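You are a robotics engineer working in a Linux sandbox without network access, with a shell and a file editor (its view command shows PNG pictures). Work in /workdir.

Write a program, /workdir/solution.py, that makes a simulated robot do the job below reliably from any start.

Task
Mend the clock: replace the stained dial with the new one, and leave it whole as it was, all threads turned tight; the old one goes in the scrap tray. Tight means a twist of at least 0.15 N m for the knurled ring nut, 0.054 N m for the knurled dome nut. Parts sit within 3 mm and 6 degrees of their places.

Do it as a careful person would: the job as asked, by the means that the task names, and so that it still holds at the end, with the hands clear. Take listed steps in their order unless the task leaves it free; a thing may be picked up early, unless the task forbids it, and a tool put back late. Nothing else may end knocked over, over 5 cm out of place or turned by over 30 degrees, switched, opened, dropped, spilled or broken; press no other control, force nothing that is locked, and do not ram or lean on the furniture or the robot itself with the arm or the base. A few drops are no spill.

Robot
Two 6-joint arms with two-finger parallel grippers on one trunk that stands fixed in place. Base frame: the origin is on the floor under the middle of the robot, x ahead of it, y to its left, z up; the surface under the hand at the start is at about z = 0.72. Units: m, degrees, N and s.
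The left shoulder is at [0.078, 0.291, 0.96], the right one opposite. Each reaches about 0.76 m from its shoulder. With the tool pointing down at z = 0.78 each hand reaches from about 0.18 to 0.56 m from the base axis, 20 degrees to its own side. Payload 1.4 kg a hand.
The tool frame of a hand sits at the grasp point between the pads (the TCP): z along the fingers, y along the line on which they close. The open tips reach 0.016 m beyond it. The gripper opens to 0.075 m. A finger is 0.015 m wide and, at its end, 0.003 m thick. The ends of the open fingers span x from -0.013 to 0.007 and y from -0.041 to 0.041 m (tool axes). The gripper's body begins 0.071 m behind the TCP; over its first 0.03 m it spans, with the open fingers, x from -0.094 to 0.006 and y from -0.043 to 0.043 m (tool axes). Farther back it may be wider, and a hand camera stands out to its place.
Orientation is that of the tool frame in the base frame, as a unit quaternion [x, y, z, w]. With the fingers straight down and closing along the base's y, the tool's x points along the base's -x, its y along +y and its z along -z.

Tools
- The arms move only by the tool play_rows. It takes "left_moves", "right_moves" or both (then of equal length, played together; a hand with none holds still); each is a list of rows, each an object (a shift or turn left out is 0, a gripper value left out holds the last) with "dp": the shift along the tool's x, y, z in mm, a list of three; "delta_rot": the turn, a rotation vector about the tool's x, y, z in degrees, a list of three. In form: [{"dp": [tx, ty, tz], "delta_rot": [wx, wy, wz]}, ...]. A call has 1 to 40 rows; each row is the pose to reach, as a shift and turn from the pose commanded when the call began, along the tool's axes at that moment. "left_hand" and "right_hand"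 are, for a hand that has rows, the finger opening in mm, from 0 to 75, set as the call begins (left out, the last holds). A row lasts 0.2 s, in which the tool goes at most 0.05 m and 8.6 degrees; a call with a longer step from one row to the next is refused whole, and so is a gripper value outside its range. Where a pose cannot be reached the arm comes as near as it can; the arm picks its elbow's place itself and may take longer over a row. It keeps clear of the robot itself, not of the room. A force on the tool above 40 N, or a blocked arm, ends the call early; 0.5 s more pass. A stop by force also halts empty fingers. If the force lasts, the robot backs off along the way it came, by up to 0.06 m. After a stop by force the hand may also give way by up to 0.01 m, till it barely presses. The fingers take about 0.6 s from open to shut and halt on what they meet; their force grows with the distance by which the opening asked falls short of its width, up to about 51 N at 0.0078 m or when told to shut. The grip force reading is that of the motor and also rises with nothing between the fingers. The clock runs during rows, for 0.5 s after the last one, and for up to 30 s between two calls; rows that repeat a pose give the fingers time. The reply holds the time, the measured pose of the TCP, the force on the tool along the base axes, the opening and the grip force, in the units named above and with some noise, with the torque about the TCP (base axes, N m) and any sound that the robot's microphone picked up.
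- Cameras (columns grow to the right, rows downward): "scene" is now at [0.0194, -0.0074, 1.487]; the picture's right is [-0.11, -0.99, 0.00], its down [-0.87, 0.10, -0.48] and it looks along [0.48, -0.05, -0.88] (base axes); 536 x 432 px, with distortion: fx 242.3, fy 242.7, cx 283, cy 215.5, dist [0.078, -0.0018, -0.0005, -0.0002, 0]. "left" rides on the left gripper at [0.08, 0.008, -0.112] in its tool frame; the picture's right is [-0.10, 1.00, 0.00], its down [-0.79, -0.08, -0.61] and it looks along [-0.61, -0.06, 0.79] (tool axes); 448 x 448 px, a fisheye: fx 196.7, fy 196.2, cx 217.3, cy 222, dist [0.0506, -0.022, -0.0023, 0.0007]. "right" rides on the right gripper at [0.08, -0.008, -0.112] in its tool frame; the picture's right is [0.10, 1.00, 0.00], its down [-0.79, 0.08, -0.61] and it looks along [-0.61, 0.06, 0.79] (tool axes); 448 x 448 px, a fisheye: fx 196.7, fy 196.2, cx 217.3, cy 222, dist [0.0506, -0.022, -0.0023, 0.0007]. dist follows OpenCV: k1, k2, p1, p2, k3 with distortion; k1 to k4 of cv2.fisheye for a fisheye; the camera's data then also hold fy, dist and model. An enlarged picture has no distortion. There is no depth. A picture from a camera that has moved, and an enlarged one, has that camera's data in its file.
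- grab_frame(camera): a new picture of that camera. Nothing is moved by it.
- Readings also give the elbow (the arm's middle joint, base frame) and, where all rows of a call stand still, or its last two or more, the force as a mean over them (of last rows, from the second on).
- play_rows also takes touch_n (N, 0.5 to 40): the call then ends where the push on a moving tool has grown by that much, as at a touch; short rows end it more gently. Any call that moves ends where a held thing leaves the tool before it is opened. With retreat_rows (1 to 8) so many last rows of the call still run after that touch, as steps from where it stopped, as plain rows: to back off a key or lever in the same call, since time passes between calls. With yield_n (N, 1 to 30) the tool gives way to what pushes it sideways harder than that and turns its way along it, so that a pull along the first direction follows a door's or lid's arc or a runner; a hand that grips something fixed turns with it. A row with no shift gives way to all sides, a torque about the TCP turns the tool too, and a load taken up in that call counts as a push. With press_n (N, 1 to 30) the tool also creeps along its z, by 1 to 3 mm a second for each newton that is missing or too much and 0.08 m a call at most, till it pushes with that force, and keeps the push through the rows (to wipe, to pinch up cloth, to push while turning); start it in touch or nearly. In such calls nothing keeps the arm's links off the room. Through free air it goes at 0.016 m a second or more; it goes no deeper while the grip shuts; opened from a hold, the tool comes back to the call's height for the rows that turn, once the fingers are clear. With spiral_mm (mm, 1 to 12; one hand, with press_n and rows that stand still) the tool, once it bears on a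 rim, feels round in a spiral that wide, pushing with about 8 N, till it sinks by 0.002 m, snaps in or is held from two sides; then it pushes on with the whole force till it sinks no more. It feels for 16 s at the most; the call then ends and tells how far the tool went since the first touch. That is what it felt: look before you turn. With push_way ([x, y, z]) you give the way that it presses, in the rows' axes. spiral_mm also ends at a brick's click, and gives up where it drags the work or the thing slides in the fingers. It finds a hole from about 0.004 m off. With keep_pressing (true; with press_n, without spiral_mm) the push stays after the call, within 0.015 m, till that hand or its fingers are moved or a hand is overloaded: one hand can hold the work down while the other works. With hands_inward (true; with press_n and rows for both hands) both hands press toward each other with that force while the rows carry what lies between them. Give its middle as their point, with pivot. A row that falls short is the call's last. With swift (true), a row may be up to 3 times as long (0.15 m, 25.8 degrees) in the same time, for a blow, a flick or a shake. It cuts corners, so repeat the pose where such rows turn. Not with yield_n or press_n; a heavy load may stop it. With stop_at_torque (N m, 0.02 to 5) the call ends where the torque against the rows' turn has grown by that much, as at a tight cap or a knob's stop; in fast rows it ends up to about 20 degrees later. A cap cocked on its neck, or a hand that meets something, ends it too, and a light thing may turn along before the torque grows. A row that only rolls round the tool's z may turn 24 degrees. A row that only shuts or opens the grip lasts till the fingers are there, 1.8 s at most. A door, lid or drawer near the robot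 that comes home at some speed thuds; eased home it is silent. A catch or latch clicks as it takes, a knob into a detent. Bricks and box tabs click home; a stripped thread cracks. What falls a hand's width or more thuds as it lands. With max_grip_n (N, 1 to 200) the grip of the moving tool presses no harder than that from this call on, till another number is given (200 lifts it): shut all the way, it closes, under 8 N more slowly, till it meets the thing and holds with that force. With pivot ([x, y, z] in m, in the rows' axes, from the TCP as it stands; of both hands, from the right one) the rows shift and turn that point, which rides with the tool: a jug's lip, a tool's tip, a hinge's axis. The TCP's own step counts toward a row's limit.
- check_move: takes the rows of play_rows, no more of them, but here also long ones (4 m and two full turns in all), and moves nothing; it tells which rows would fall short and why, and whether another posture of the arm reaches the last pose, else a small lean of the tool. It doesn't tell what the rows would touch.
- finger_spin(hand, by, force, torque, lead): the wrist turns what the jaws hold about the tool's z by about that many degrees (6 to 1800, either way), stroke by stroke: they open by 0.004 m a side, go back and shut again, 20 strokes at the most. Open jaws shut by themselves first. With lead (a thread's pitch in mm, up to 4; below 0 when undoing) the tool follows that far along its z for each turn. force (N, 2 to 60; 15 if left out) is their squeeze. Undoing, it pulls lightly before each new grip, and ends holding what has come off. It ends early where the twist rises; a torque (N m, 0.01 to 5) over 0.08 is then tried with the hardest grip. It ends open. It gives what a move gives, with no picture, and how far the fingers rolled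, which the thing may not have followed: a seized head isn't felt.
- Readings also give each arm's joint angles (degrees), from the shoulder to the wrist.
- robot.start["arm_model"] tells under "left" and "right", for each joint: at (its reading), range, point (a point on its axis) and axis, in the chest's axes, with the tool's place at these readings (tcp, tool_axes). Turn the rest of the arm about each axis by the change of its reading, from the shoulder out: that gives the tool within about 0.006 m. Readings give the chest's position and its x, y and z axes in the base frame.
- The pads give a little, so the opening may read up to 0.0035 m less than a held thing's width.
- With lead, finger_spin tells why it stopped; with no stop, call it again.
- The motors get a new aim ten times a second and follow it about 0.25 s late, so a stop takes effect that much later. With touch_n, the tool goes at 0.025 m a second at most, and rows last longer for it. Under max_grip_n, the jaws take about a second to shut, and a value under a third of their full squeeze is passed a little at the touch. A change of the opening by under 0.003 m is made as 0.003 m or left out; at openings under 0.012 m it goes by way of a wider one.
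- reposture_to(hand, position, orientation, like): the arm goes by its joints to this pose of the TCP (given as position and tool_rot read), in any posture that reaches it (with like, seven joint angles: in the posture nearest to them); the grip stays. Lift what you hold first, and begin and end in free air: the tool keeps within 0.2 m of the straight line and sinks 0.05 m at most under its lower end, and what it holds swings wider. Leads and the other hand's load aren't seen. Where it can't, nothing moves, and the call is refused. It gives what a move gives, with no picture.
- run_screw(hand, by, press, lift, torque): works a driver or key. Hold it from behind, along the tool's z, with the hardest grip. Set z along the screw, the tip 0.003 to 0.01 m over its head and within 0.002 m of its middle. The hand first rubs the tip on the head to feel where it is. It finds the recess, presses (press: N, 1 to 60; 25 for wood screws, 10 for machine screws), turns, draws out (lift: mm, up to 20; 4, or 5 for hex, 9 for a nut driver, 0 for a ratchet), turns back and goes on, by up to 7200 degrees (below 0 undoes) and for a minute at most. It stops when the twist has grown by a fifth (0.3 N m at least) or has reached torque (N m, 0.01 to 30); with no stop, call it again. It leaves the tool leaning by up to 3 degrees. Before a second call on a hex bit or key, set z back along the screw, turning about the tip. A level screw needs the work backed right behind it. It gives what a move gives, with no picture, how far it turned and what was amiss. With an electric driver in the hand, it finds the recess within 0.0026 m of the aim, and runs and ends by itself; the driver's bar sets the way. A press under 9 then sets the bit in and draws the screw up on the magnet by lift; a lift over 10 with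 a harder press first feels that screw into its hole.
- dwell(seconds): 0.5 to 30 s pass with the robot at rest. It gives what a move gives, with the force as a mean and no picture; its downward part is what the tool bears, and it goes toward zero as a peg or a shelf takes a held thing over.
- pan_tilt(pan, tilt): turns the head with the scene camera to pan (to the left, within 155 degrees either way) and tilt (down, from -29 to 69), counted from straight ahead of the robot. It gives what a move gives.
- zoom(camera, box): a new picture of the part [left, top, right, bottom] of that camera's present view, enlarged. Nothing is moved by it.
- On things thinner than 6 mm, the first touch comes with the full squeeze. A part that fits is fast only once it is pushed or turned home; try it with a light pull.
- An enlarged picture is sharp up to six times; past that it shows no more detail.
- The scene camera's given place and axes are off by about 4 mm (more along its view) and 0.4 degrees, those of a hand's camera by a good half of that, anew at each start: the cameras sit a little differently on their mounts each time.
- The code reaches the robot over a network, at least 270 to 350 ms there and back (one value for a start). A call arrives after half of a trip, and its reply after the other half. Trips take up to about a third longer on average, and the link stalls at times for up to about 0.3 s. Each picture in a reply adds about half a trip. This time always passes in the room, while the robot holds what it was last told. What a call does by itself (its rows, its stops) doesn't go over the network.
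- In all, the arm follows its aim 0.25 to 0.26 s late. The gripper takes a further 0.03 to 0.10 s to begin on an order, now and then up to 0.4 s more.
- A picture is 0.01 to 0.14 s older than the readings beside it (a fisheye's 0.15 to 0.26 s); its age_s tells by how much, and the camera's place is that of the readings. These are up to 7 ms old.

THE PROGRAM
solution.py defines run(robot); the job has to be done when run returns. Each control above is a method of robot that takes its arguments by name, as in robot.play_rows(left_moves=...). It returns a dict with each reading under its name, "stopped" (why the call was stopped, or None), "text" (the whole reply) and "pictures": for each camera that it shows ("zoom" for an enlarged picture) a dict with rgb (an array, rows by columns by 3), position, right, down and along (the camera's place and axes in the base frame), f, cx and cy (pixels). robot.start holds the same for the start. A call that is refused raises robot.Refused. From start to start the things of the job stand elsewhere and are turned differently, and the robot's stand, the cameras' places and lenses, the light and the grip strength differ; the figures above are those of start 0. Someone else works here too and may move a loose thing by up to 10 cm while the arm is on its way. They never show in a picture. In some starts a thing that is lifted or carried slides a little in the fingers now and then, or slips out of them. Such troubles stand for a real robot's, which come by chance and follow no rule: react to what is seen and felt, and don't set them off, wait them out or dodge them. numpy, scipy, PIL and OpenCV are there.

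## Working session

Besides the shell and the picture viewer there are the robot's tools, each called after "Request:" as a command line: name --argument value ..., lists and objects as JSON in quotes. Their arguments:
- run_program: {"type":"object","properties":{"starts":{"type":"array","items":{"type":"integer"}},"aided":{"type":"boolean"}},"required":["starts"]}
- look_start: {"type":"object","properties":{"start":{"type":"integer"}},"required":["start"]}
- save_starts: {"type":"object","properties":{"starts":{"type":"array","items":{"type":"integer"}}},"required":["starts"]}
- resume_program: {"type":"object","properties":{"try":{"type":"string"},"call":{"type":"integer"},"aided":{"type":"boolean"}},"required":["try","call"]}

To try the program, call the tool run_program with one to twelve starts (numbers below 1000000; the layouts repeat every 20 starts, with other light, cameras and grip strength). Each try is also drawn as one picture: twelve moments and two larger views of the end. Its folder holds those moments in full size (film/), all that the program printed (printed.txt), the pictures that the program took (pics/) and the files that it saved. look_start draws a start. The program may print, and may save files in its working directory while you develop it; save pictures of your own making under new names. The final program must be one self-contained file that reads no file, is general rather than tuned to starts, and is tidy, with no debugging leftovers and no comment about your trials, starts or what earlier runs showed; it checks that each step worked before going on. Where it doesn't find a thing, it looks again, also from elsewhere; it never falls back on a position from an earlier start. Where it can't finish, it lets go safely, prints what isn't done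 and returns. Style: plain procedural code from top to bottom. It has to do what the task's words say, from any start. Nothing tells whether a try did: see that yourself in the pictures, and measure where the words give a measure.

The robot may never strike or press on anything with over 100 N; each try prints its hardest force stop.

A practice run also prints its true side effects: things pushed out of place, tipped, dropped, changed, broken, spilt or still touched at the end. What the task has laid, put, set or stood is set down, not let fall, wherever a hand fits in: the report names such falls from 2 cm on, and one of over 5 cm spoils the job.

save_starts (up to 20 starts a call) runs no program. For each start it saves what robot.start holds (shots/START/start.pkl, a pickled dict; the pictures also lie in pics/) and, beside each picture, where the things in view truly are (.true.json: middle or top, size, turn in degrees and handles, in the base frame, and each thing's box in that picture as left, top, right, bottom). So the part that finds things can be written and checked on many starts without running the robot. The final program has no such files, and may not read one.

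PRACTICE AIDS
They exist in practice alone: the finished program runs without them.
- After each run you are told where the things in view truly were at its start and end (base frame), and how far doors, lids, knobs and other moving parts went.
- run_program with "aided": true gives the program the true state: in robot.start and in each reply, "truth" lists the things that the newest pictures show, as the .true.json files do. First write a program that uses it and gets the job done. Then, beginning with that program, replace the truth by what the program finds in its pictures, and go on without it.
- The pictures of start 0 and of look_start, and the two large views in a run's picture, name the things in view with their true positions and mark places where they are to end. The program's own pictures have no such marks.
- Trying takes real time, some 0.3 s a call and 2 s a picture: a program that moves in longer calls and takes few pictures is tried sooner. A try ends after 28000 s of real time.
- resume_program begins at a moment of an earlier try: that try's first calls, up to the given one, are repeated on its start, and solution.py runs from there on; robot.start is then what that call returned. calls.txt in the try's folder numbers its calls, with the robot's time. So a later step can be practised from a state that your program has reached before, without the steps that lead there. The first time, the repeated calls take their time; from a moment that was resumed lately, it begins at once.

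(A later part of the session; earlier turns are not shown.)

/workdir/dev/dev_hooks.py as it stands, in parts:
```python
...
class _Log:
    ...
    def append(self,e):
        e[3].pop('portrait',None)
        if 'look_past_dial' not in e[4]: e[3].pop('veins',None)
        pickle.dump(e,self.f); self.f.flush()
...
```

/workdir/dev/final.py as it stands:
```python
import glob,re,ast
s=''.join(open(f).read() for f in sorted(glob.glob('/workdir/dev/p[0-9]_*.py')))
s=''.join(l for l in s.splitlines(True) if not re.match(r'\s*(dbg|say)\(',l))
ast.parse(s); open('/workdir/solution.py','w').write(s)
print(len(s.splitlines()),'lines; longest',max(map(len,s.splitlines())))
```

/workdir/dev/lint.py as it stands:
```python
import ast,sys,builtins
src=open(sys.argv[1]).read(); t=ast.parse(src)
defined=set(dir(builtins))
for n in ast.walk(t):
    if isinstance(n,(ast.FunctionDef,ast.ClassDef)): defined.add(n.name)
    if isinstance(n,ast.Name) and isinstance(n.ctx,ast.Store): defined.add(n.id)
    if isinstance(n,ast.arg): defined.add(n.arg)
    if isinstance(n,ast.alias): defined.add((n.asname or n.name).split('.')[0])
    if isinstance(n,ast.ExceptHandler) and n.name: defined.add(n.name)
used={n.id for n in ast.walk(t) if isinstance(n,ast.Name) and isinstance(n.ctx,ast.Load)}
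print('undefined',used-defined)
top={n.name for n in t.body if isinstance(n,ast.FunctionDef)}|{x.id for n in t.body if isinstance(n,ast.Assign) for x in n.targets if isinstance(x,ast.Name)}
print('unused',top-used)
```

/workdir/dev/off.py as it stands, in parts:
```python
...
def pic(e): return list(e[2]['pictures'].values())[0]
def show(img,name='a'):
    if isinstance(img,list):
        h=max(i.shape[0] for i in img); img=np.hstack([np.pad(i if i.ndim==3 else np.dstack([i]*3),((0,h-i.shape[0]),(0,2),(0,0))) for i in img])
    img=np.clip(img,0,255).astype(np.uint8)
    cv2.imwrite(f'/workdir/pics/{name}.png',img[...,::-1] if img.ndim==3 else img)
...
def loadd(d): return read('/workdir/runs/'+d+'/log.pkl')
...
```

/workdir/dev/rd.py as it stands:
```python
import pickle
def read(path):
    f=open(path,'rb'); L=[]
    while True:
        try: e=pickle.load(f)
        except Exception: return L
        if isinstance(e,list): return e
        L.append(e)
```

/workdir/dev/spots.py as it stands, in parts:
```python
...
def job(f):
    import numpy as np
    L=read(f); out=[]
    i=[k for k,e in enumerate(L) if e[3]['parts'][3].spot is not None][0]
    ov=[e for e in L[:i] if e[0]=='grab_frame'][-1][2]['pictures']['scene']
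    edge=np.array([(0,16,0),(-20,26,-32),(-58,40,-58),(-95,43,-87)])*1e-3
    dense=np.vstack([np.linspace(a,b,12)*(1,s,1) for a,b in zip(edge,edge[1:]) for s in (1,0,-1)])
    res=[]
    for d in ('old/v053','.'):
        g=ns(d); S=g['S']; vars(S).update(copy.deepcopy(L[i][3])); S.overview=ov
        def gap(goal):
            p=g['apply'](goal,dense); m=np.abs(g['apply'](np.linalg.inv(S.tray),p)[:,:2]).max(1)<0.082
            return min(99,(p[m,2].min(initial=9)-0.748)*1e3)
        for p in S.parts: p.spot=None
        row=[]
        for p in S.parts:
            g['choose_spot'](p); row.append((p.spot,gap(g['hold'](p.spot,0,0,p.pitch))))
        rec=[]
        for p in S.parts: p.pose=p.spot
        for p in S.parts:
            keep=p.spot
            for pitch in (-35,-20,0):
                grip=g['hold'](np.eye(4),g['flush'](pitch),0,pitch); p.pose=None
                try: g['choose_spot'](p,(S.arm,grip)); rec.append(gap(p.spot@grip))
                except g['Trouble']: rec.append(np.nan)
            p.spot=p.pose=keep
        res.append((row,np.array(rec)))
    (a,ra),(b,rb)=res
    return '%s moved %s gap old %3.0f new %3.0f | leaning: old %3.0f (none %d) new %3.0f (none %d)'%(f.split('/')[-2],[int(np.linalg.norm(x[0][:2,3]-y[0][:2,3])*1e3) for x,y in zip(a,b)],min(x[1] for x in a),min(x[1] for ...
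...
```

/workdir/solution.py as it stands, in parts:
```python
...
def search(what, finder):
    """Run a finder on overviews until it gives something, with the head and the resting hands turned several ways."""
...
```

Request:
run_program --starts '[412,501,502,504,510,514,517,519]' --aided true

```text
start 412: the program ran to its end; ended at 557 s after 371 calls; force stops 0; side effects: none; picture: runs/062_start412/film.png
truly, at the start (base frame, m): new dial middle [0.578, 0.222, 0.727], turned 133.0 degrees; knurled ring nut middle [0.42, -0.04, 0.757], turned -90.0 degrees; hour hand middle [0.432, -0.04, 0.765], turned -90.0 degrees; minute hand middle [0.439, -0.04, 0.774], turned -90.0 degrees; knurled dome nut middle [0.42, -0.04, 0.784], turned -90.0 degrees; stained dial middle [0.42, -0.04, 0.757], turned -90.0 degrees; scrap tray top [0.49, -0.3, 0.724], turned -90.0 degrees; onyx clock case middle [0.414, -0.04, 0.752], turned -90.0 degrees; scrap tray middle [0.49, -0.3, 0.734], turned -90.0 degrees; round gem middle [0.42, -0.51, 0.726], turned -90.0 degrees; rose attar vial middle [0.41, 0.445, 0.75], turned -78.0 degrees; leaflet middle [0.779, -0.099, 0.853], turned -87.0 degrees
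truly, at the end (base frame, m): new dial middle [0.578, 0.222, 0.727], turned 133.0 degrees; knurled ring nut middle [0.42, -0.04, 0.757], turned -90.0 degrees; hour hand middle [0.432, -0.04, 0.765], turned -90.0 degrees; minute hand middle [0.439, -0.04, 0.774], turned -90.0 degrees; knurled dome nut middle [0.378, 0.004, 0.76], turned 121.0 degrees; stained dial middle [0.42, -0.04, 0.757], turned -90.0 degrees; scrap tray top [0.49, -0.3, 0.724], turned -90.0 degrees; onyx clock case middle [0.414, -0.04, 0.752], turned -90.0 degrees; khus attar vial middle [0.36, 0.525, 0.75], turned -55.0 degrees; rose attar vial middle [0.41, 0.445, 0.75], turned -78.0 degrees; scrap tray middle [0.49, -0.3, 0.734], turned -90.0 degrees; jasmine attar vial middle [0.49, 0.525, 0.75], turned -110.0 degrees; attar gift stand middle [0.44, 0.705, 0.732], turned -90.0 degrees; leaflet middle [0.779, -0.099, 0.853], turned -87.0 degrees
right 0 (-78, 144)
SLIP step 1 call 75 rise h 48 gap 0.0
Mishap: slip.
Mishap: the right hand does not get to its place.
Mishap: the right hand does not get to its place.
Mishap: the right hand does not get to its place.
Mishap: the right hand does not get to its place.
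Mishap: the right hand does not get to its place.
Mishap: the right hand does not get to its place.
STOP take the dome nut off too many mishaps

start 501: the program ran to its end; ended at 2025 s after 993 calls; force stops 0; side effects: none; picture: runs/062_start501/film.png
truly, at the start (base frame, m): new dial middle [0.557, 0.153, 0.727], turned 165.0 degrees; knurled ring nut middle [0.42, -0.04, 0.757], turned -90.0 degrees; hour hand middle [0.432, -0.04, 0.765], turned -90.0 degrees; minute hand middle [0.439, -0.04, 0.774], turned -90.0 degrees; knurled dome nut middle [0.42, -0.04, 0.784], turned -90.0 degrees; stained dial middle [0.42, -0.04, 0.757], turned -90.0 degrees; scrap tray top [0.49, -0.3, 0.724], turned -90.0 degrees; onyx clock case middle [0.414, -0.04, 0.752], turned -90.0 degrees; scrap tray middle [0.49, -0.3, 0.734], turned -90.0 degrees; rose attar vial middle [0.41, 0.445, 0.75], turned -78.0 degrees; round gem middle [0.42, -0.51, 0.726], turned -90.0 degrees
truly, at the end (base frame, m): new dial middle [0.419, -0.041, 0.757], turned -90.0 degrees; knurled ring nut middle [0.419, -0.041, 0.757], turned 18.0 degrees; hour hand middle [0.43, -0.041, 0.765], turned -89.0 degrees; minute hand middle [0.438, -0.041, 0.774], turned -89.0 degrees; knurled dome nut middle [0.419, -0.041, 0.784], turned -35.0 degrees; stained dial middle [0.5, -0.299, 0.731], turned -180.0 degrees; scrap tray top [0.49, -0.3, 0.724], turned -90.0 degrees; khus attar vial middle [0.36, 0.525, 0.75], turned -55.0 degrees; rose attar vial middle [0.41, 0.445, 0.75], turned -78.0 degrees; drop gem middle [0.348, -0.579, 0.726], turned 60.0 degrees; round gem middle [0.42, -0.51, 0.726], turned -90.0 degrees; small round gem middle [0.42, -0.58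, 0.726], turned -90.0 degrees; jasmine attar vial middle [0.49, 0.525, 0.75], turned -110.0 degrees; scrap tray middle [0.49, -0.3, 0.734], turned -90.0 degrees; square gem middle [0.49, -0.58, 0.726], turned -110.0 degrees; attar gift stand middle [0.44, 0.705, 0.732], turned -90.0 degrees
right 0 (-72, 144)
SLIP step 4 call 207 rise h 23 gap 4.6
Mishap: slip.
SLIP step 5 call 279 take_dial h 14 gap 0.0
Mishap: slip.
Mishap: stopped in row 9 (left hand): the held thing left the tool; the commanded pose is now the measured one.
Mishap: the dial is out of sight.
SLIP step 8 call 443 lower h 14 gap 7.6
Mishap: slip.
The ring nut took 0.27 N m beyond the wrist's friction; 0.15 are asked.
SLIP step 9 call 650 lower h 15 gap 14.9
Mishap: slip.
SLIP step 10 call 749 lower h 15 gap 14.9
Mishap: slip.
SLIP step 11 call 872 put_on h 24 gap 12.5
Mishap: slip.
The dome nut took 0.23 N m beyond the wrist's friction; 0.054 are asked.
ALL DONE

start 502: the program ran to its end; ended at 1855 s after 924 calls; force stops 0; side effects: none; picture: runs/062_start502/film.png
truly, at the start (base frame, m): new dial middle [0.442, 0.132, 0.727], turned 98.0 degrees; knurled ring nut middle [0.42, -0.09, 0.757], turned -90.0 degrees; hour hand middle [0.432, -0.09, 0.765], turned -90.0 degrees; minute hand middle [0.439, -0.09, 0.774], turned -90.0 degrees; knurled dome nut middle [0.42, -0.09, 0.784], turned -90.0 degrees; stained dial middle [0.42, -0.09, 0.757], turned -90.0 degrees; scrap tray top [0.49, -0.35, 0.724], turned -90.0 degrees; scrap tray middle [0.49, -0.35, 0.734], turned -90.0 degrees; onyx clock case middle [0.414, -0.09, 0.752], turned -90.0 degrees; round gem middle [0.42, -0.56, 0.726], turned -90.0 degrees; drop gem middle [0.348, -0.629, 0.726],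 turned 60.0 degrees; small round gem middle [0.42, -0.63, 0.726], turned -90.0 degrees; square gem middle [0.49, -0.63, 0.726], turned -110.0 degrees; rose attar vial middle [0.41, 0.395, 0.75], turned -78.0 degrees; leaflet middle [0.691, 0.013, 0.853], turned -85.0 degrees
truly, at the end (base frame, m): new dial middle [0.42, -0.091, 0.757], turned -90.0 degrees; knurled ring nut middle [0.42, -0.091, 0.757], turned -29.0 degrees; hour hand middle [0.431, -0.091, 0.765], turned -90.0 degrees; minute hand middle [0.439, -0.09, 0.774], turned -89.0 degrees; knurled dome nut middle [0.42, -0.091, 0.784], turned -28.0 degrees; stained dial middle [0.501, -0.347, 0.731], turned 90.0 degrees; scrap tray top [0.49, -0.35, 0.724], turned -90.0 degrees; khus attar vial middle [0.36, 0.475, 0.75], turned -55.0 degrees; rose attar vial middle [0.41, 0.395, 0.75], turned -78.0 degrees; round gem middle [0.42, -0.56, 0.726], turned -90.0 degrees; drop gem middle [0.348, -0.629, 0.726], turned 60.0 degrees; jasmine attar vial middle [0.49, 0.475, 0.75], turned -110.0 degrees; scrap tray middle [0.49, -0.35, 0.734], turned -90.0 degrees; small round gem middle [0.42, -0.63, 0.726], turned -90.0 degrees; attar gift stand middle [0.44, 0.655, 0.732], turned -90.0 degrees; square gem middle [0.49, -0.63, 0.726], turned -110.0 degrees
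right 0 (-78, 138)
SLIP step 3 call 117 rise h 28 gap 3.0
Mishap: slip.
SLIP step 6 call 328 lower h 32 gap 0.0
Mishap: slip.
SLIP step 8 call 418 lower h 5 gap 22.7
Mishap: slip.
The ring nut took 0.27 N m beyond the wrist's friction; 0.15 are asked.
SLIP step 9 call 591 lower h 15 gap 14.7
Mishap: slip.
SLIP step 10 call 681 lower h 15 gap 14.7
Mishap: slip.
SLIP step 11 call 769 lower h 25 gap 12.7
Mishap: slip.
The dome nut took 0.19 N m beyond the wrist's friction; 0.054 are asked.
ALL DONE

start 504: the program ran to its end; ended at 2023 s after 1107 calls; force stops 0; side effects: none; picture: runs/062_start504/film.png
truly, at the start (base frame, m): new dial middle [0.275, 0.202, 0.727], turned 134.0 degrees; knurled ring nut middle [0.32, -0.09, 0.757], turned -90.0 degrees; hour hand middle [0.332, -0.09, 0.765], turned -90.0 degrees; minute hand middle [0.339, -0.09, 0.774], turned -90.0 degrees; knurled dome nut middle [0.32, -0.09, 0.784], turned -90.0 degrees; stained dial middle [0.32, -0.09, 0.757], turned -90.0 degrees; scrap tray top [0.39, -0.35, 0.724], turned -90.0 degrees; onyx clock case middle [0.314, -0.09, 0.752], turned -90.0 degrees; scrap tray middle [0.39, -0.35, 0.734], turned -90.0 degrees; round gem middle [0.32, -0.56, 0.726], turned -90.0 degrees; leaflet middle [0.667, -0.14, 0.853], turned -80.0 degrees; rose attar vial middle [0.31, 0.395, 0.75], turned -78.0 degrees
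truly, at the end (base frame, m): new dial middle [0.32, -0.089, 0.757], turned -90.0 degrees; knurled ring nut middle [0.32, -0.09, 0.757], turned -109.0 degrees; hour hand middle [0.331, -0.09, 0.765], turned 87.0 degrees; minute hand middle [0.267, -0.245, 0.724], turned 180.0 degrees; knurled dome nut middle [0.315, -0.209, 0.727], turned 106.0 degrees; stained dial middle [0.4, -0.35, 0.731], turned 90.0 degrees; scrap tray top [0.39, -0.35, 0.724], turned -90.0 degrees; onyx clock case middle [0.314, -0.09, 0.752], turned -90.0 degrees; khus attar vial middle [0.26, 0.475, 0.75], turned -55.0 degrees; rose attar vial middle [0.31, 0.395, 0.75], turned -78.0 degrees; jasmine attar vial middle [0.39, 0.475, 0.75], turned -110.0 degrees; scrap tray middle [0.39, -0.35, 0.734], turned -90.0 degrees; attar gift stand middle [0.34, 0.655, 0.732], turned -90.0 degrees; leaflet middle [0.667, -0.14, 0.853], turned -80.0 degrees
right 0 (-72, 150)
SLIP step 1 call 65 rise h 46 gap 0.0
Mishap: slip.
SLIP step 3 call 168 rise h 37 gap 0.0
Mishap: slip.
Mishap: the right hand does not get to its place.
SLIP step 5 call 348 take_dial h 16 gap 0.0
Mishap: slip.
Mishap: stopped in row 7 (left hand): the held thing left the tool; the commanded pose is now the measured one.
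SLIP step 8 call 485 lower h 13 gap 7.7
Mishap: slip.
The ring nut took 0.26 N m beyond the wrist's friction; 0.15 are asked.
SLIP step 9 call 650 lower h 8 gap 14.8
Mishap: slip.
Mishap: the hour hand is not where it was.
Mishap: a pose is beyond the right arm's reach.
Mishap: the hour hand does not sit right.
Mishap: the hour hand does not sit right.
Mishap: the hour hand does not sit right.
Mishap: the hour hand does not sit right.
STOP put the hour hand back too many mishaps

start 510: the program ran to its end; ended at 593 s after 378 calls; force stops 0; side effects: none; picture: runs/062_start510/film.png
truly, at the start (base frame, m): new dial middle [0.602, 0.169, 0.727], turned 18.0 degrees; knurled ring nut middle [0.481, 0.028, 0.757], turned -135.0 degrees; knurled dome nut middle [0.481, 0.028, 0.784], turned -135.0 degrees; stained dial middle [0.481, 0.028, 0.757], turned -135.0 degrees; scrap tray top [0.346, -0.205, 0.724], turned -135.0 degrees; scrap tray middle [0.346, -0.205, 0.734], turned -135.0 degrees; onyx clock case middle [0.477, 0.032, 0.752], turned -135.0 degrees; round gem middle [0.148, -0.304, 0.726], turned -135.0 degrees; leaflet middle [0.658, -0.258, 0.853], turned -146.0 degrees; square gem middle [0.148, -0.403, 0.726], turned -155.0 degrees
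truly, at the end (base frame, m): new dial middle [0.602, 0.169, 0.727], turned 18.0 degrees; knurled ring nut middle [0.484, 0.032, 0.757], turned -133.0 degrees; hour hand middle [0.492, 0.024, 0.765], turned -133.0 degrees; minute hand middle [0.498, 0.019, 0.774], turned -133.0 degrees; knurled dome nut middle [0.5, -0.005, 0.759], turned 55.0 degrees; stained dial middle [0.484, 0.032, 0.757], turned -133.0 degrees; scrap tray top [0.346, -0.205, 0.724], turned -135.0 degrees; onyx clock case middle [0.48, 0.036, 0.752], turned -133.0 degrees; square gem middle [0.148, -0.403, 0.726], turned -155.0 degrees; round gem middle [0.148, -0.304, 0.726], turned -135.0 degrees; scrap tray middle [0.346, -0.205, 0.734], turned -135.0 degrees; necklace setting block middle [-0.043, -0.495, 0.736], turned -135.0 degrees; leaflet middle [0.204, -0.742, 0.853], turned -135.0 degrees; leaflet middle [0.658, -0.258, 0.853], turned -146.0 degrees
left 6 (-96, 114)
SLIP step 1 call 77 rise h 53 gap 0.0
Mishap: slip.
Mishap: the left hand does not get to its place.
Mishap: the left hand does not get to its place.
Mishap: the left hand does not get to its place.
Mishap: the left hand does not get to its place.
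Mishap: a pose is beyond the right arm's reach.
Mishap: the left hand does not get to its place.
STOP take the dome nut off too many mishaps

start 514: the program ran to its end; ended at 2369 s after 1310 calls; force stops 0; side effects: none; picture: runs/062_start514/film.png
truly, at the start (base frame, m): new dial middle [0.615, 0.016, 0.727], turned -5.0 degrees; knurled ring nut middle [0.47, -0.14, 0.757], turned -90.0 degrees; knurled dome nut middle [0.47, -0.14, 0.784], turned -90.0 degrees; stained dial middle [0.47, -0.14, 0.757], turned -90.0 degrees; scrap tray top [0.54, -0.4, 0.724], turned -90.0 degrees; onyx clock case middle [0.464, -0.14, 0.752], turned -90.0 degrees; scrap tray middle [0.54, -0.4, 0.734], turned -90.0 degrees; round gem middle [0.47, -0.61, 0.726], turned -90.0 degrees; rose attar vial middle [0.46, 0.345, 0.75], turned -78.0 degrees
truly, at the end (base frame, m): new dial middle [0.469, -0.14, 0.757], turned -89.0 degrees; knurled ring nut middle [0.469, -0.14, 0.757], turned 176.0 degrees; hour hand middle [0.481, -0.14, 0.765], turned -88.0 degrees; minute hand middle [0.489, -0.139, 0.774], turned -88.0 degrees; knurled dome nut middle [0.335, -0.17, 0.727], turned 0.0 degrees; stained dial middle [0.545, -0.4, 0.731], turned -90.0 degrees; scrap tray top [0.54, -0.4, 0.724], turned -90.0 degrees; onyx clock case middle [0.463, -0.14, 0.752], turned -90.0 degrees; khus attar vial middle [0.41, 0.425, 0.75], turned -55.0 degrees; rose attar vial middle [0.46, 0.345, 0.75], turned -78.0 degrees; scrap tray middle [0.54, -0.4, 0.734], turned -90.0 degrees; jasmine attar vial middle [0.54, 0.425, 0.75], turned -110.0 degrees; attar gift stand middle [0.49, 0.605, 0.732], turned -90.0 degrees
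right 0 (-84, 132)
SLIP step 1 call 79 rise h 40 gap 0.0
Mishap: slip.
SLIP step 3 call 182 rise h 41 gap 0.0
Mishap: slip.
SLIP step 5 call 316 take_dial h 15 gap 0.0
Mishap: slip.
SLIP step 8 call 466 put_on h 23 gap 4.3
Mishap: slip.
The ring nut took 0.29 N m beyond the wrist's friction; 0.15 are asked.
SLIP step 9 call 641 lower h 12 gap 14.8
Mishap: slip.
SLIP step 10 call 743 lower h 13 gap 14.6
Mishap: slip.
Mishap: the hole does not find the shaft.
Mishap: the hole does not find the shaft.
Mishap: the dome nut has gone down beside the shaft.
Mishap: the hole does not find the shaft.
Mishap: the hole does not find the shaft.
Mishap: the dome nut has gone down beside the shaft.
Mishap: the dome nut has gone down beside the shaft.
STOP put the dome nut back too many mishaps

start 517: the program ran to its end; ended at 2336 s after 1142 calls; force stops 0; side effects: none; picture: runs/062_start517/film.png
truly, at the start (base frame, m): new dial middle [0.553, 0.216, 0.727], turned 87.0 degrees; knurled ring nut middle [0.47, 0.06, 0.757], turned -90.0 degrees; knurled dome nut middle [0.47, 0.06, 0.784], turned -90.0 degrees; stained dial middle [0.47, 0.06, 0.757], turned -90.0 degrees; scrap tray top [0.54, -0.2, 0.724], turned -90.0 degrees; onyx clock case middle [0.464, 0.06, 0.752], turned -90.0 degrees; scrap tray middle [0.54, -0.2, 0.734], turned -90.0 degrees
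truly, at the end (base frame, m): new dial middle [0.466, 0.063, 0.757], turned -89.0 degrees; knurled ring nut middle [0.466, 0.063, 0.757], turned 152.0 degrees; hour hand middle [0.478, 0.063, 0.765], turned -90.0 degrees; minute hand middle [0.485, 0.064, 0.774], turned -88.0 degrees; knurled dome nut middle [0.466, 0.063, 0.784], turned 5.0 degrees; stained dial middle [0.549, -0.196, 0.731], turned -90.0 degrees; scrap tray top [0.54, -0.2, 0.724], turned -90.0 degrees; drop gem middle [0.398, -0.479, 0.726], turned 60.0 degrees; round gem middle [0.47, -0.41, 0.726], turned -90.0 degrees; rose attar vial middle [0.46, 0.545, 0.75], turned -78.0 degrees; small round gem middle [0.47, -0.48, 0.726], turned -90.0 degrees; khus attar vial middle [0.41, 0.625, 0.75], turned -55.0 degrees; square gem middle [0.54, -0.48, 0.726], turned -110.0 degrees; necklace setting block middle [0.47, -0.68, 0.736], turned -90.0 degrees; jasmine attar vial middle [0.54, 0.625, 0.75], turned -110.0 degrees; scrap tray middle [0.54, -0.2, 0.734], turned -90.0 degrees
left 4 (-138, 78)
SLIP step 3 call 171 rise h 41 gap 0.0
Mishap: slip.
SLIP step 4 call 277 rise h 29 gap 3.4
Mishap: slip.
SLIP step 6 call 395 lower h 1 gap 3.1
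Mishap: slip.
The ring nut took 0.30 N m beyond the wrist's friction; 0.15 are asked.
SLIP step 9 call 579 lower h 19 gap 4.7
Mishap: slip.
Mishap: the minute hand is not where it was.
SLIP step 10 call 720 lower h 15 gap 14.9
Mishap: slip.
Mishap: the minute hand does not sit right.
SLIP step 11 call 973 turn_in h 31 gap 12.7
Mishap: slip.
The dome nut took 0.10 N m beyond the wrist's friction; 0.054 are asked.
ALL DONE

start 519: the program ran to its end; ended at 2107 s after 1197 calls; force stops 1, the hardest at 42 N; side effects: none; picture: runs/062_start519/film.png
truly, at the start (base frame, m): new dial middle [0.38, 0.078, 0.727], turned -151.0 degrees; knurled ring nut middle [0.32, -0.14, 0.757], turned -90.0 degrees; hour hand middle [0.332, -0.14, 0.765], turned -90.0 degrees; minute hand middle [0.339, -0.14, 0.774], turned -90.0 degrees; knurled dome nut middle [0.32, -0.14, 0.784], turned -90.0 degrees; stained dial middle [0.32, -0.14, 0.757], turned -90.0 degrees; scrap tray top [0.39, -0.4, 0.724], turned -90.0 degrees; onyx clock case middle [0.314, -0.14, 0.752], turned -90.0 degrees; scrap tray middle [0.39, -0.4, 0.734], turned -90.0 degrees; rose attar vial middle [0.31, 0.345, 0.75], turned -78.0 degrees; leaflet middle [0.661, -0.154, 0.853], turned -96.0 degrees; round gem middle [0.32, -0.61, 0.726], turned -90.0 degrees
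truly, at the end (base frame, m): new dial middle [0.316, -0.138, 0.757], turned -89.0 degrees; knurled ring nut middle [0.316, -0.139, 0.757], turned 54.0 degrees; hour hand middle [0.327, -0.139, 0.765], turned -89.0 degrees; minute hand middle [0.335, -0.138, 0.774], turned -89.0 degrees; knurled dome nut middle [0.338, -0.263, 0.727], turned -179.0 degrees; stained dial middle [0.402, -0.398, 0.731], turned 0.0 degrees; scrap tray top [0.39, -0.4, 0.724], turned -90.0 degrees; khus attar vial middle [0.26, 0.425, 0.75], turned -55.0 degrees; onyx clock case middle [0.31, -0.139, 0.752], turned -90.0 degrees; rose attar vial middle [0.31, 0.345, 0.75], turned -78.0 degrees; scrap tray middle [0.39, -0.4, 0.734], turned -90.0 degrees; jasmine attar vial middle [0.39, 0.425, 0.75], turned -110.0 degrees; attar gift stand middle [0.34, 0.605, 0.732], turned -90.0 degrees; leaflet middle [0.661, -0.154, 0.853], turned -96.0 degrees; round gem middle [0.32, -0.61, 0.726], turned -90.0 degrees; small round gem middle [0.32, -0.68, 0.726], turned -90.0 degrees
right 0 (-84, 144)
SLIP step 1 call 62 rise h 50 gap 0.3
Mishap: slip.
Mishap: stopped in row 4 (right hand): the force on the tool passed its limit at 42 N (the readings are from after the stop); the commanded pose is now the measured one.
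SLIP step 2 call 167 rise h 35 gap 0.0
Mishap: slip.
SLIP step 3 call 264 rise h 40 gap 0.0
Mishap: slip.
The ring nut took 0.29 N m beyond the wrist's friction; 0.15 are asked.
SLIP step 9 call 572 lower h 2 gap 22.7
Mishap: slip.
SLIP step 10 call 684 put_on h 21 gap 13.8
Mishap: slip.
SLIP step 11 call 791 put_on h 21 gap 11.8
Mishap: slip.
Mishap: the right hand does not get to its place.
Mishap: the right hand does not get to its place.
Mishap: the dome nut has gone down beside the shaft.
Mishap: the dome nut is not between the fingers.
Mishap: the dome nut is not between the fingers.
Mishap: the hole does not find the shaft.
STOP put the dome nut back too many mishaps
```

```bash
cd /workdir; python3 dev/final.py; mkdir -p dev/old/v062; cp dev/p*.py solution.py dev/old/v062/; python3 - <<'E'
import glob,re,os
n=0
for d in sorted(glob.glob('runs/*')):
    k=int(os.path.basename(d)[:3])
    f=d+'/dbg.txt' if os.path.exists(d+'/dbg.txt') else d+'/printed.txt'
    if not os.path.exists(f) or k in (58,59,60,61): continue
    L=open(f).read().split('\n'); n+=any('dome nut back' in l for l in L)
    step='';prev=''
    for i,l in enumerate(L):
        if l.startswith('##'): step=l
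        if l.startswith('Done'): step='after '+l
        if 'left the tool' in l and ('MISHAP' in l or 'Mishap' in l): print(d[5:],step,'|',re.sub(r'\s+',' ',prev)[:70] if 'dbg' in f else '',re.search(r'row \d+',l)[0])
        if ' n=' in l: prev=l
print(n,'whole runs')
E
```

```text
1823 lines; longest 120
030_start12 ## take the ring nut off |  row 10
030_start15 ## fit the new dial |  row 6
032_start35 ## fit the new dial |  row 8
045_start210 ## fit the new dial |  row 4
050_start316 after Done: take the ring nut off. |  row 7
057_start412 after Done: look it over. |  row 1
057_start416 after Done: scrap the stained dial. |  row 5
062_start501 ## fit the new dial |  row 9
062_start504 ## fit the new dial |  row 7
142 whole runs
```

```bash
cd /workdir; for s in 412 510 514 519 504; do echo == $s; grep -E "MISHAP|^grip|found|lies" runs/062_start$s/dbg.txt | cut -c1-60 | awk '{printf "%s | ", $0}' | sed 's/MISHAP/M/g; s/the right hand does not get to its place/noplace/g; s/the left hand does not get to its place/noplace/g' | cut -c1-900; echo; done; cd dev; grep -A32 "^def find_part" p3_scene.py; grep -A22 "^def seek" p4_work.py | tail -15;  grep -A34 "^def see_part" p*.py | cut -d- -f2-; grep -A16 "^def outline" p2_vis.py
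```

```text
== 412
M 75 slip | grip dome nut 6.94 right 0 90 True | M 117 noplace | grip dome nut 8.93 right 0 -60 True | M 167 noplace | grip dome nut 8.96 right 0 120 True | M 215 noplace | grip dome nut 8.98 right 0 75 True | M 265 noplace | grip dome nut 9.00 right 0 105 True | M 315 noplace | grip dome nut 9.04 right 0 90 True | M 365 noplace | 

== 510
M 77 slip | grip dome nut 1.23 left 15 -15 False | M 127 noplace | grip dome nut 1.65 left 25 -30 False | M 187 noplace | grip dome nut 1.74 left 15 0 False | M 241 noplace | grip dome nut 2.33 left 15 -15 False | M 297 noplace | grip dome nut 1.77 right 15 150 False | M 317 a pose is beyond the right arm's reach | grip dome nut 2.52 left 35 -15 False | M 372 noplace | 

== 514
M 79 slip | grip dome nut 0.05 right 0 105 True | M 182 slip | M 316 slip | grip ring nut 0.00 right 0 0 True | grip ring nut 0.00 right 0 0 True | M 466 slip | grip ring nut 0.01 right 0 -15 True | grip ring nut 0.00 right 0 0 True | grip hour hand 0.00 right 0 0 True | grip hour hand 0.00 right 0 0 True | M 641 slip | grip hour hand 0.92 right 0 15 True | grip hour hand 0.92 right 0 15 True | grip minute hand 0.00 right 0 0 True | grip minute hand 0.00 right 0 0 True | M 743 slip | grip minute hand 0.10 right 0 -15 True | grip minute hand 0.10 right 0 -15 True | grip dome nut 0.00 right 0 0 True | grip dome nut 0.00 right 0 0 True | M 877 the hole does not find the shaft | grip dome nut 0.04 right 0 -75 True | grip dome nut 0.00 right 0 0 True | M 933 the hole does not find the shaft | grip dome nut 0.01 right 0 -15 True | grip dome nut 0.00 right 0 0 True | M 1005 the dome nut has gon

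== 519
M 62 slip | grip dome nut 0.01 right 0 -30 True | M 105 stopped in row 4 (right hand): the force on the t | grip dome nut 0.02 right 0 -15 True | M 167 slip | M 264 slip | grip ring nut 1.20 right 0 0 True | grip ring nut 1.20 right 0 0 True | grip hour hand 0.10 right 0 15 True | grip hour hand 0.10 right 0 15 True | M 572 slip | grip hour hand 1.10 right 0 0 True | grip hour hand 1.10 right 0 0 True | grip minute hand 0.10 right 0 15 True | grip minute hand 0.10 right 0 15 True | M 684 slip | grip minute hand 0.10 right 0 15 True | grip minute hand 0.10 right 0 15 True | grip dome nut 0.00 right 0 0 True | grip dome nut 0.00 right 0 0 True | M 791 slip | grip dome nut 1.00 right 0 0 True | M 840 noplace | grip dome nut 2.10 right 0 0 True | M 894 noplace | grip dome nut 2.17 right 15 0 False | grip dome nut 0.01 right 0 -15 True | grip dome nut 0.00 right 0 0 True | M 1020 the dome nut

== 504
M 65 slip | grip dome nut 0.01 right 0 15 True | M 168 slip | grip hour hand 1.96 right -35 165 False | M 213 noplace | grip hour hand 1.98 right -20 165 False | M 348 slip | M 398 stopped in row 7 (left hand): the held thing left | grip ring nut 0.00 right 0 0 True | grip ring nut 0.00 right 0 0 True | M 485 slip | grip ring nut 0.01 right 0 -15 True | grip ring nut 0.00 right 0 0 True | grip hour hand 0.00 right 0 0 True | grip hour hand 0.00 right 0 0 True | M 650 slip | grip hour hand 0.10 right 0 -15 True | grip hour hand 0.10 right 0 -15 True | M 681 the hour hand is not where it was | grip hour hand 1.39 left 15 0 False | grip hour hand 1.39 left 15 0 False | grip hour hand 1.08 right 0 165 False | M 742 a pose is beyond the right arm's reach | grip hour hand 0.10 right 0 15 True | grip hour hand 0.10 right 0 15 True | M 817 the hour hand does not sit right | grip hour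 hand 1.10 r

def find_part(part):
    """A part that lies on the clock beside the shaft, or on the table around the clock."""
    finds = [scour(part, S.clock, 66 * MM, 0.62, *picture_clock(), S.portrait)]
    for x, y in product((-0.2, 0, 0.2), (-0.145, 0.055)):
        tile = raised(S.clock @ shift(x, y), TABLE)
        pose = inv(S.head) @ tile
        finds.append(scour(part, tile, 105 * MM, 0.76, zoom("scene", apply(pose, ring(125 * MM + part.blade))), pose))
    return max(finds, key=lambda find: find[0])[1]


def turn_head(pan, tilt):
    if norm(np.subtract(S.reply["head pan, tilt"], (pan, tilt))) > 1:
        call("pan_tilt", pan=pan, tilt=tilt)
        S.overview = None
    if S.overview is None:
        take_overview()


def search(what, finder):
    """Run a finder on overviews until it gives something, with the head and the resting hands turned several ways."""
    for _ in range(2):
        for gaze in GAZES:
            turn_head(*gaze)
            found = finder()
            if found is not None:
                return found
        S.spreads.reverse()
        stand_back()
    raise Trouble("the %s is nowhere to be seen" % what)


def find_clock():
    S.clock = search("clock", lambda: find_dial("mounted"))
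        arms = [arm for arm in (S.arm, *S.arms.values()) if posture(arm, goal) is not None]
        if found is None and arms and crowding(goal) < 1:
            make_way(arms[0])
            travel(arms[0], goal, gap=75 * MM)
            pose = inv(where(arms[0]) @ arms[0].eye) @ tile
            found = scour(part, tile, 70 * MM, 0.76, zoom(arms[0].name, apply(pose, ring(0.09 + part.blade))), pose)[1]
    return found


def take_off(part):
    """Get a part onto the table: from the shaft, or from wherever it has fallen."""
    if part.handled:
        part.pose = seek(part)
    part.handled, S.pitch = part.handled + 1, part.pitch
    if part.pose is None:
p2_vis.py:def see_part(arm, part, pose, span, swing):
    """Pose of a part in the frame of the finger ends, as the hand's camera sees it near the expected pose, or None."""
    guess = inv(where(arm) @ arm.eye) @ pose
    around = [ring(part.width / 2 + span + 4 * MM, z) + (0, y, 0)
              for z, y in ((0, 0), (part.height, 0), (0, part.blade))]
    picture = zoom(arm.name, apply(guess, np.vstack(around)))
    if picture is None:
        return None
    found, score = fit_part(picture, part, guess, span, swing)
    say('   see', part.name, 'n%d %.2f' % (S.n, score), (inv(guess) @ found)[:2, 3] / MM, '%.1f' % heading(inv(guess) @ found))
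    return arm.eye @ found if score > 0.42 else None


# ---------------------------------------------------------------- the bare case from the veins of its onyx

VEINED = 66 * MM              # half the side of the case's flat top


def veins(picture, top, half):
    """The orange veins as seen from above at 1 mm a pixel; top is the pose of the case's top in the camera."""
    rgb = cv2.blur(sample(picture, top, grid(half, MM / 3)).astype(np.float32), (3, 3))[::3, ::3] + 12
    return np.log(rgb[..., 0] / rgb[..., 1])


def match_veins(picture, top, span, dial=None):
    """Search the learnt veins, as far as they show beside a held dial; gives a score and the top's pose."""
    free = np.ones(grid(VEINED + span, MM).shape[:2], np.float32)
    if dial is not None:
        points, eye = apply(inv(dial) @ top, grid(VEINED + span, MM)), inv(dial)[:3, 3]
        free *= points[..., :2] @ eye[:2] > 0
        for z in (-PLATE, 9 * MM):
            crossing = eye + (points - eye) * (z - eye[2]) / (points[..., 2:] - eye[2])
            free *= np.abs(crossing[..., :2]).max(axis=2) > 58 * MM
    known = (norm(grid(VEINED, MM), axis=2) > 12 * MM).astype(np.float32)
    view, learnt = veins(picture, top, VEINED + span) * free, S.veins * known
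def outline(part, eye, yaw, cell):
    """The part's shadow on the plane of its underside, as a lamp in the eye's place would cast it."""
    half = int(round((max(part.blade, part.width / 2 + part.height) + 3 * MM) / cell))

    def cast(points):
        flat = eye[:2] + (points[:, :2] - eye[:2]) * eye[2] / (eye[2] - points[:, 2:])
        return np.round((flat * [1, -1] / cell + half) * 16).astype(np.int32)

    def filled(corners):
        return cv2.fillPoly(np.zeros((2 * half + 1, 2 * half + 1), np.uint8), [corners], 255, cv2.LINE_AA, 4)

    mask = filled(cv2.convexHull(cast(np.vstack([ring(*rim, 40) for rim in part.rims]))))
    if part.blade:
        mask = np.maximum(mask, filled(cast(apply(turn(z=yaw), part.edge))))
    if part.bore:
        mask = np.minimum(mask, 255 - np.minimum(*(filled(cast(ring(part.bore, z, 40))) for z in (0, part.height))))
    return mask.astype(np.float32) / 255
```

```bash
cd /workdir; grep -E "see (dome|hour)" runs/062_start514/dbg.txt | grep dome | awk '{printf "%s:%s ",$4,$5}' | cut -c1-500; echo; grep -E "see hour" runs/062_start504/dbg.txt | awk '{printf "%s:%s ",$4,$5}'; echo; echo upright dome scores; cat runs/04[359]_*/dbg.txt | grep "see dome" | awk '{print $5}' | sort -n | awk '{a[NR]=$1}END{print NR,a[1],a[int(NR*.02)],a[int(NR*.1)],a[int(NR*.5)]}'; cd dev; cat > lp.py <<'E'
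# usage: lp.py cols width run:n ...   pictures by call number from dev logs (the last picture at or before n)
from off import *
import sys
cols,w=int(sys.argv[1]),int(sys.argv[2]); ims=[]; C={}
for a in sys.argv[3:]:
    run,n=a.split(':')
    if run not in C: C={run:loadd(run)}
    e=[e for e in C[run] if e[3].get('n',0)<=int(n) and e[0] in('zoom','grab_frame')][-1]
    im=pic(e)['rgb']; s=w/max(im.shape[:2]); im=cv2.resize(im,None,fx=s,fy=s,interpolation=cv2.INTER_AREA)
    c=np.zeros((w,w,3),np.uint8); c[:im.shape[0],:im.shape[1]]=(255*(im/255.)**0.8)[:w,:w]; cv2.putText(c,'%s:%d'%(run[-3:],e[3]['n']),(4,16),0,0.5,(0,255,0),2); ims.append(c)
    print(a,[(t['centre'],t['yaw'],t['tilt']) for t in e[2].get('truth',[]) if e[3].get('what','?') in t['name'] and 'centre' in t])
while len(ims)%cols: ims.append(np.zeros_like(ims[0]))
show(np.vstack([np.hstack(ims[i:i+cols]) for i in range(0,len(ims),cols)]))
E
python3 lp.py 4 300 062_start412:117 062_start510:127 062_start514:110 062_start514:845 062_start519:105 062_start519:840 062_start504:681 062_start504:817
```

```text
n116:0.57 n835:0.65 n838:0.55 n842:0.50 n847:0.54 n852:0.48 n857:0.51 n863:0.43 n905:0.76 n908:0.73 n912:0.67 n918:0.72 n961:0.80 n964:0.75 n968:0.67 n973:0.68 n978:0.70 n984:0.65 n1033:0.72 n1036:0.68 n1040:0.63 n1046:0.50 n1082:0.66 n1085:0.65 n1089:0.67 n1094:0.67 n1099:0.67 n1104:0.67 n1109:0.68 n1115:0.45 n1154:0.81 n1157:0.77 n1161:0.69 n1167:0.71 n1232:0.68 n1235:0.67 n1239:0.61 n1245:0.51 

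n267:0.59 n616:0.66 n619:0.65 n623:0.59 n628:0.59 n634:0.59 n678:0.69 n681:0.16 n700:0.64 n703:0.64 n707:0.59 n712:0.61 n723:0.67 n727:0.67 n730:0.66 n734:0.59 n739:0.58 n768:0.70 n771:0.64 n775:0.57 n781:0.65 n864:0.62 n867:0.64 n870:0.64 n874:0.63 n879:0.63 n884:0.62 n890:0.61 n967:0.62 n970:0.66 n973:0.65 n977:0.62 n983:0.63 n1053:0.64 n1056:0.69 n1059:0.62 n1063:0.57 n1069:0.62 
upright dome scores
165 0.58 0.62 0.71 0.83
062_start412:117 [([0.378, 0.004, 0.76], 120.0, 90)]
062_start510:127 [([0.496, -0.009, 0.759], 53.0, 0)]
062_start514:110 [([0.442, -0.111, 0.76], 126.0, 90)]
062_start514:845 [([0.334, -0.167, 0.727], -1.0, 90)]
062_start519:105 [([0.345, -0.157, 0.76], 55.0, 90)]
062_start519:840 [([0.36, -0.153, 0.76], 90.0, 90)]
062_start504:681 [([0.415, 0.084, 0.724], 85.0, 180)]
062_start504:817 [([0.332, -0.09, 0.765], 87.0, 180)]
```

View /workdir/pics/a.png

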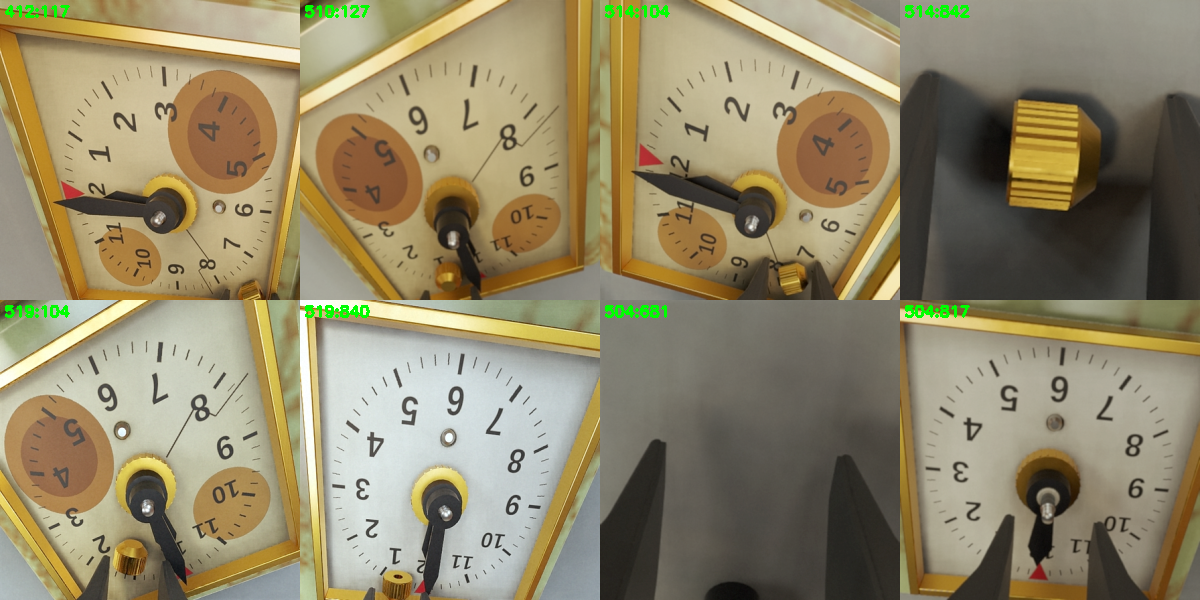

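```bash
cd /workdir; python3 dev/final.py; cd dev; python3 lint.py ../solution.py; diff old/v057/solution.py ../solution.py | grep '^>' ; grep -nE "truth|open\(|pickle|dbg|say\(|INJ|start ?[0-9]" ../solution.py
```

```text
1823 lines; longest 120
undefined set()
unused {'run'}
>     moving, width = any(q is not arm.want for q in path), arm.gap
>     if gap is None and arm.held is not None and arm.gap < width - 3 * MM:
>         raise Trouble("the held thing has left the fingers")
>                            spot=None, pose=None, missed=[], handled=0, threaded=None)
> def resists(arm):
>     """Whether a light pull fails to lift what the fingers grip."""
>     start = where(arm)
>     for lift in range(8, 21, 3):
>         move(arm, shift(z=lift * MM) @ start, step=4 * MM)
>         gain = (where(arm)[2, 3] - start[2, 3]) / MM
>         if gain > 4 and pull_up(arm) < 8:
>             return False
>         if pull_up(arm) > 4.5 + gain:
>             break
>     return True
> 
> 
>             if height(arm) > SHAFT + 3 * MM or not resists(arm):        # the fingers may have shut on the shaft
>                 set_down(arm, arm.refuge)
> def check_grip(arm, part):
> def grip_part(arm, part, newtons):
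>     fingers(arm, 0, 6, max_grip_n=newtons)
>     check_grip(arm, part)
> 
> 
> def lifts_off(arm, part, wide):
>     """Try a nut with a light pull: one that has dropped on the start of its thread binds if it is turned back."""
>     home(arm, hold(S.clock, part.seat + DEPTH, S.span[0]), S.clock, side=1.2 * MM, up=1 * MM)
>     grip_part(arm, part, 30)
>     if not resists(arm):
>         return True
>     fingers(arm, wide)
>     return False
>     if part.handled > 1 and lifts_off(arm, part, wide):
>         return
>         check_grip(arm, part)
>         if not resists(arm):
>     part.handled, S.pitch = part.handled + 1, part.pitch
>         caught = resists(arm)
>         check_grip(arm, part)
>         if caught:
```

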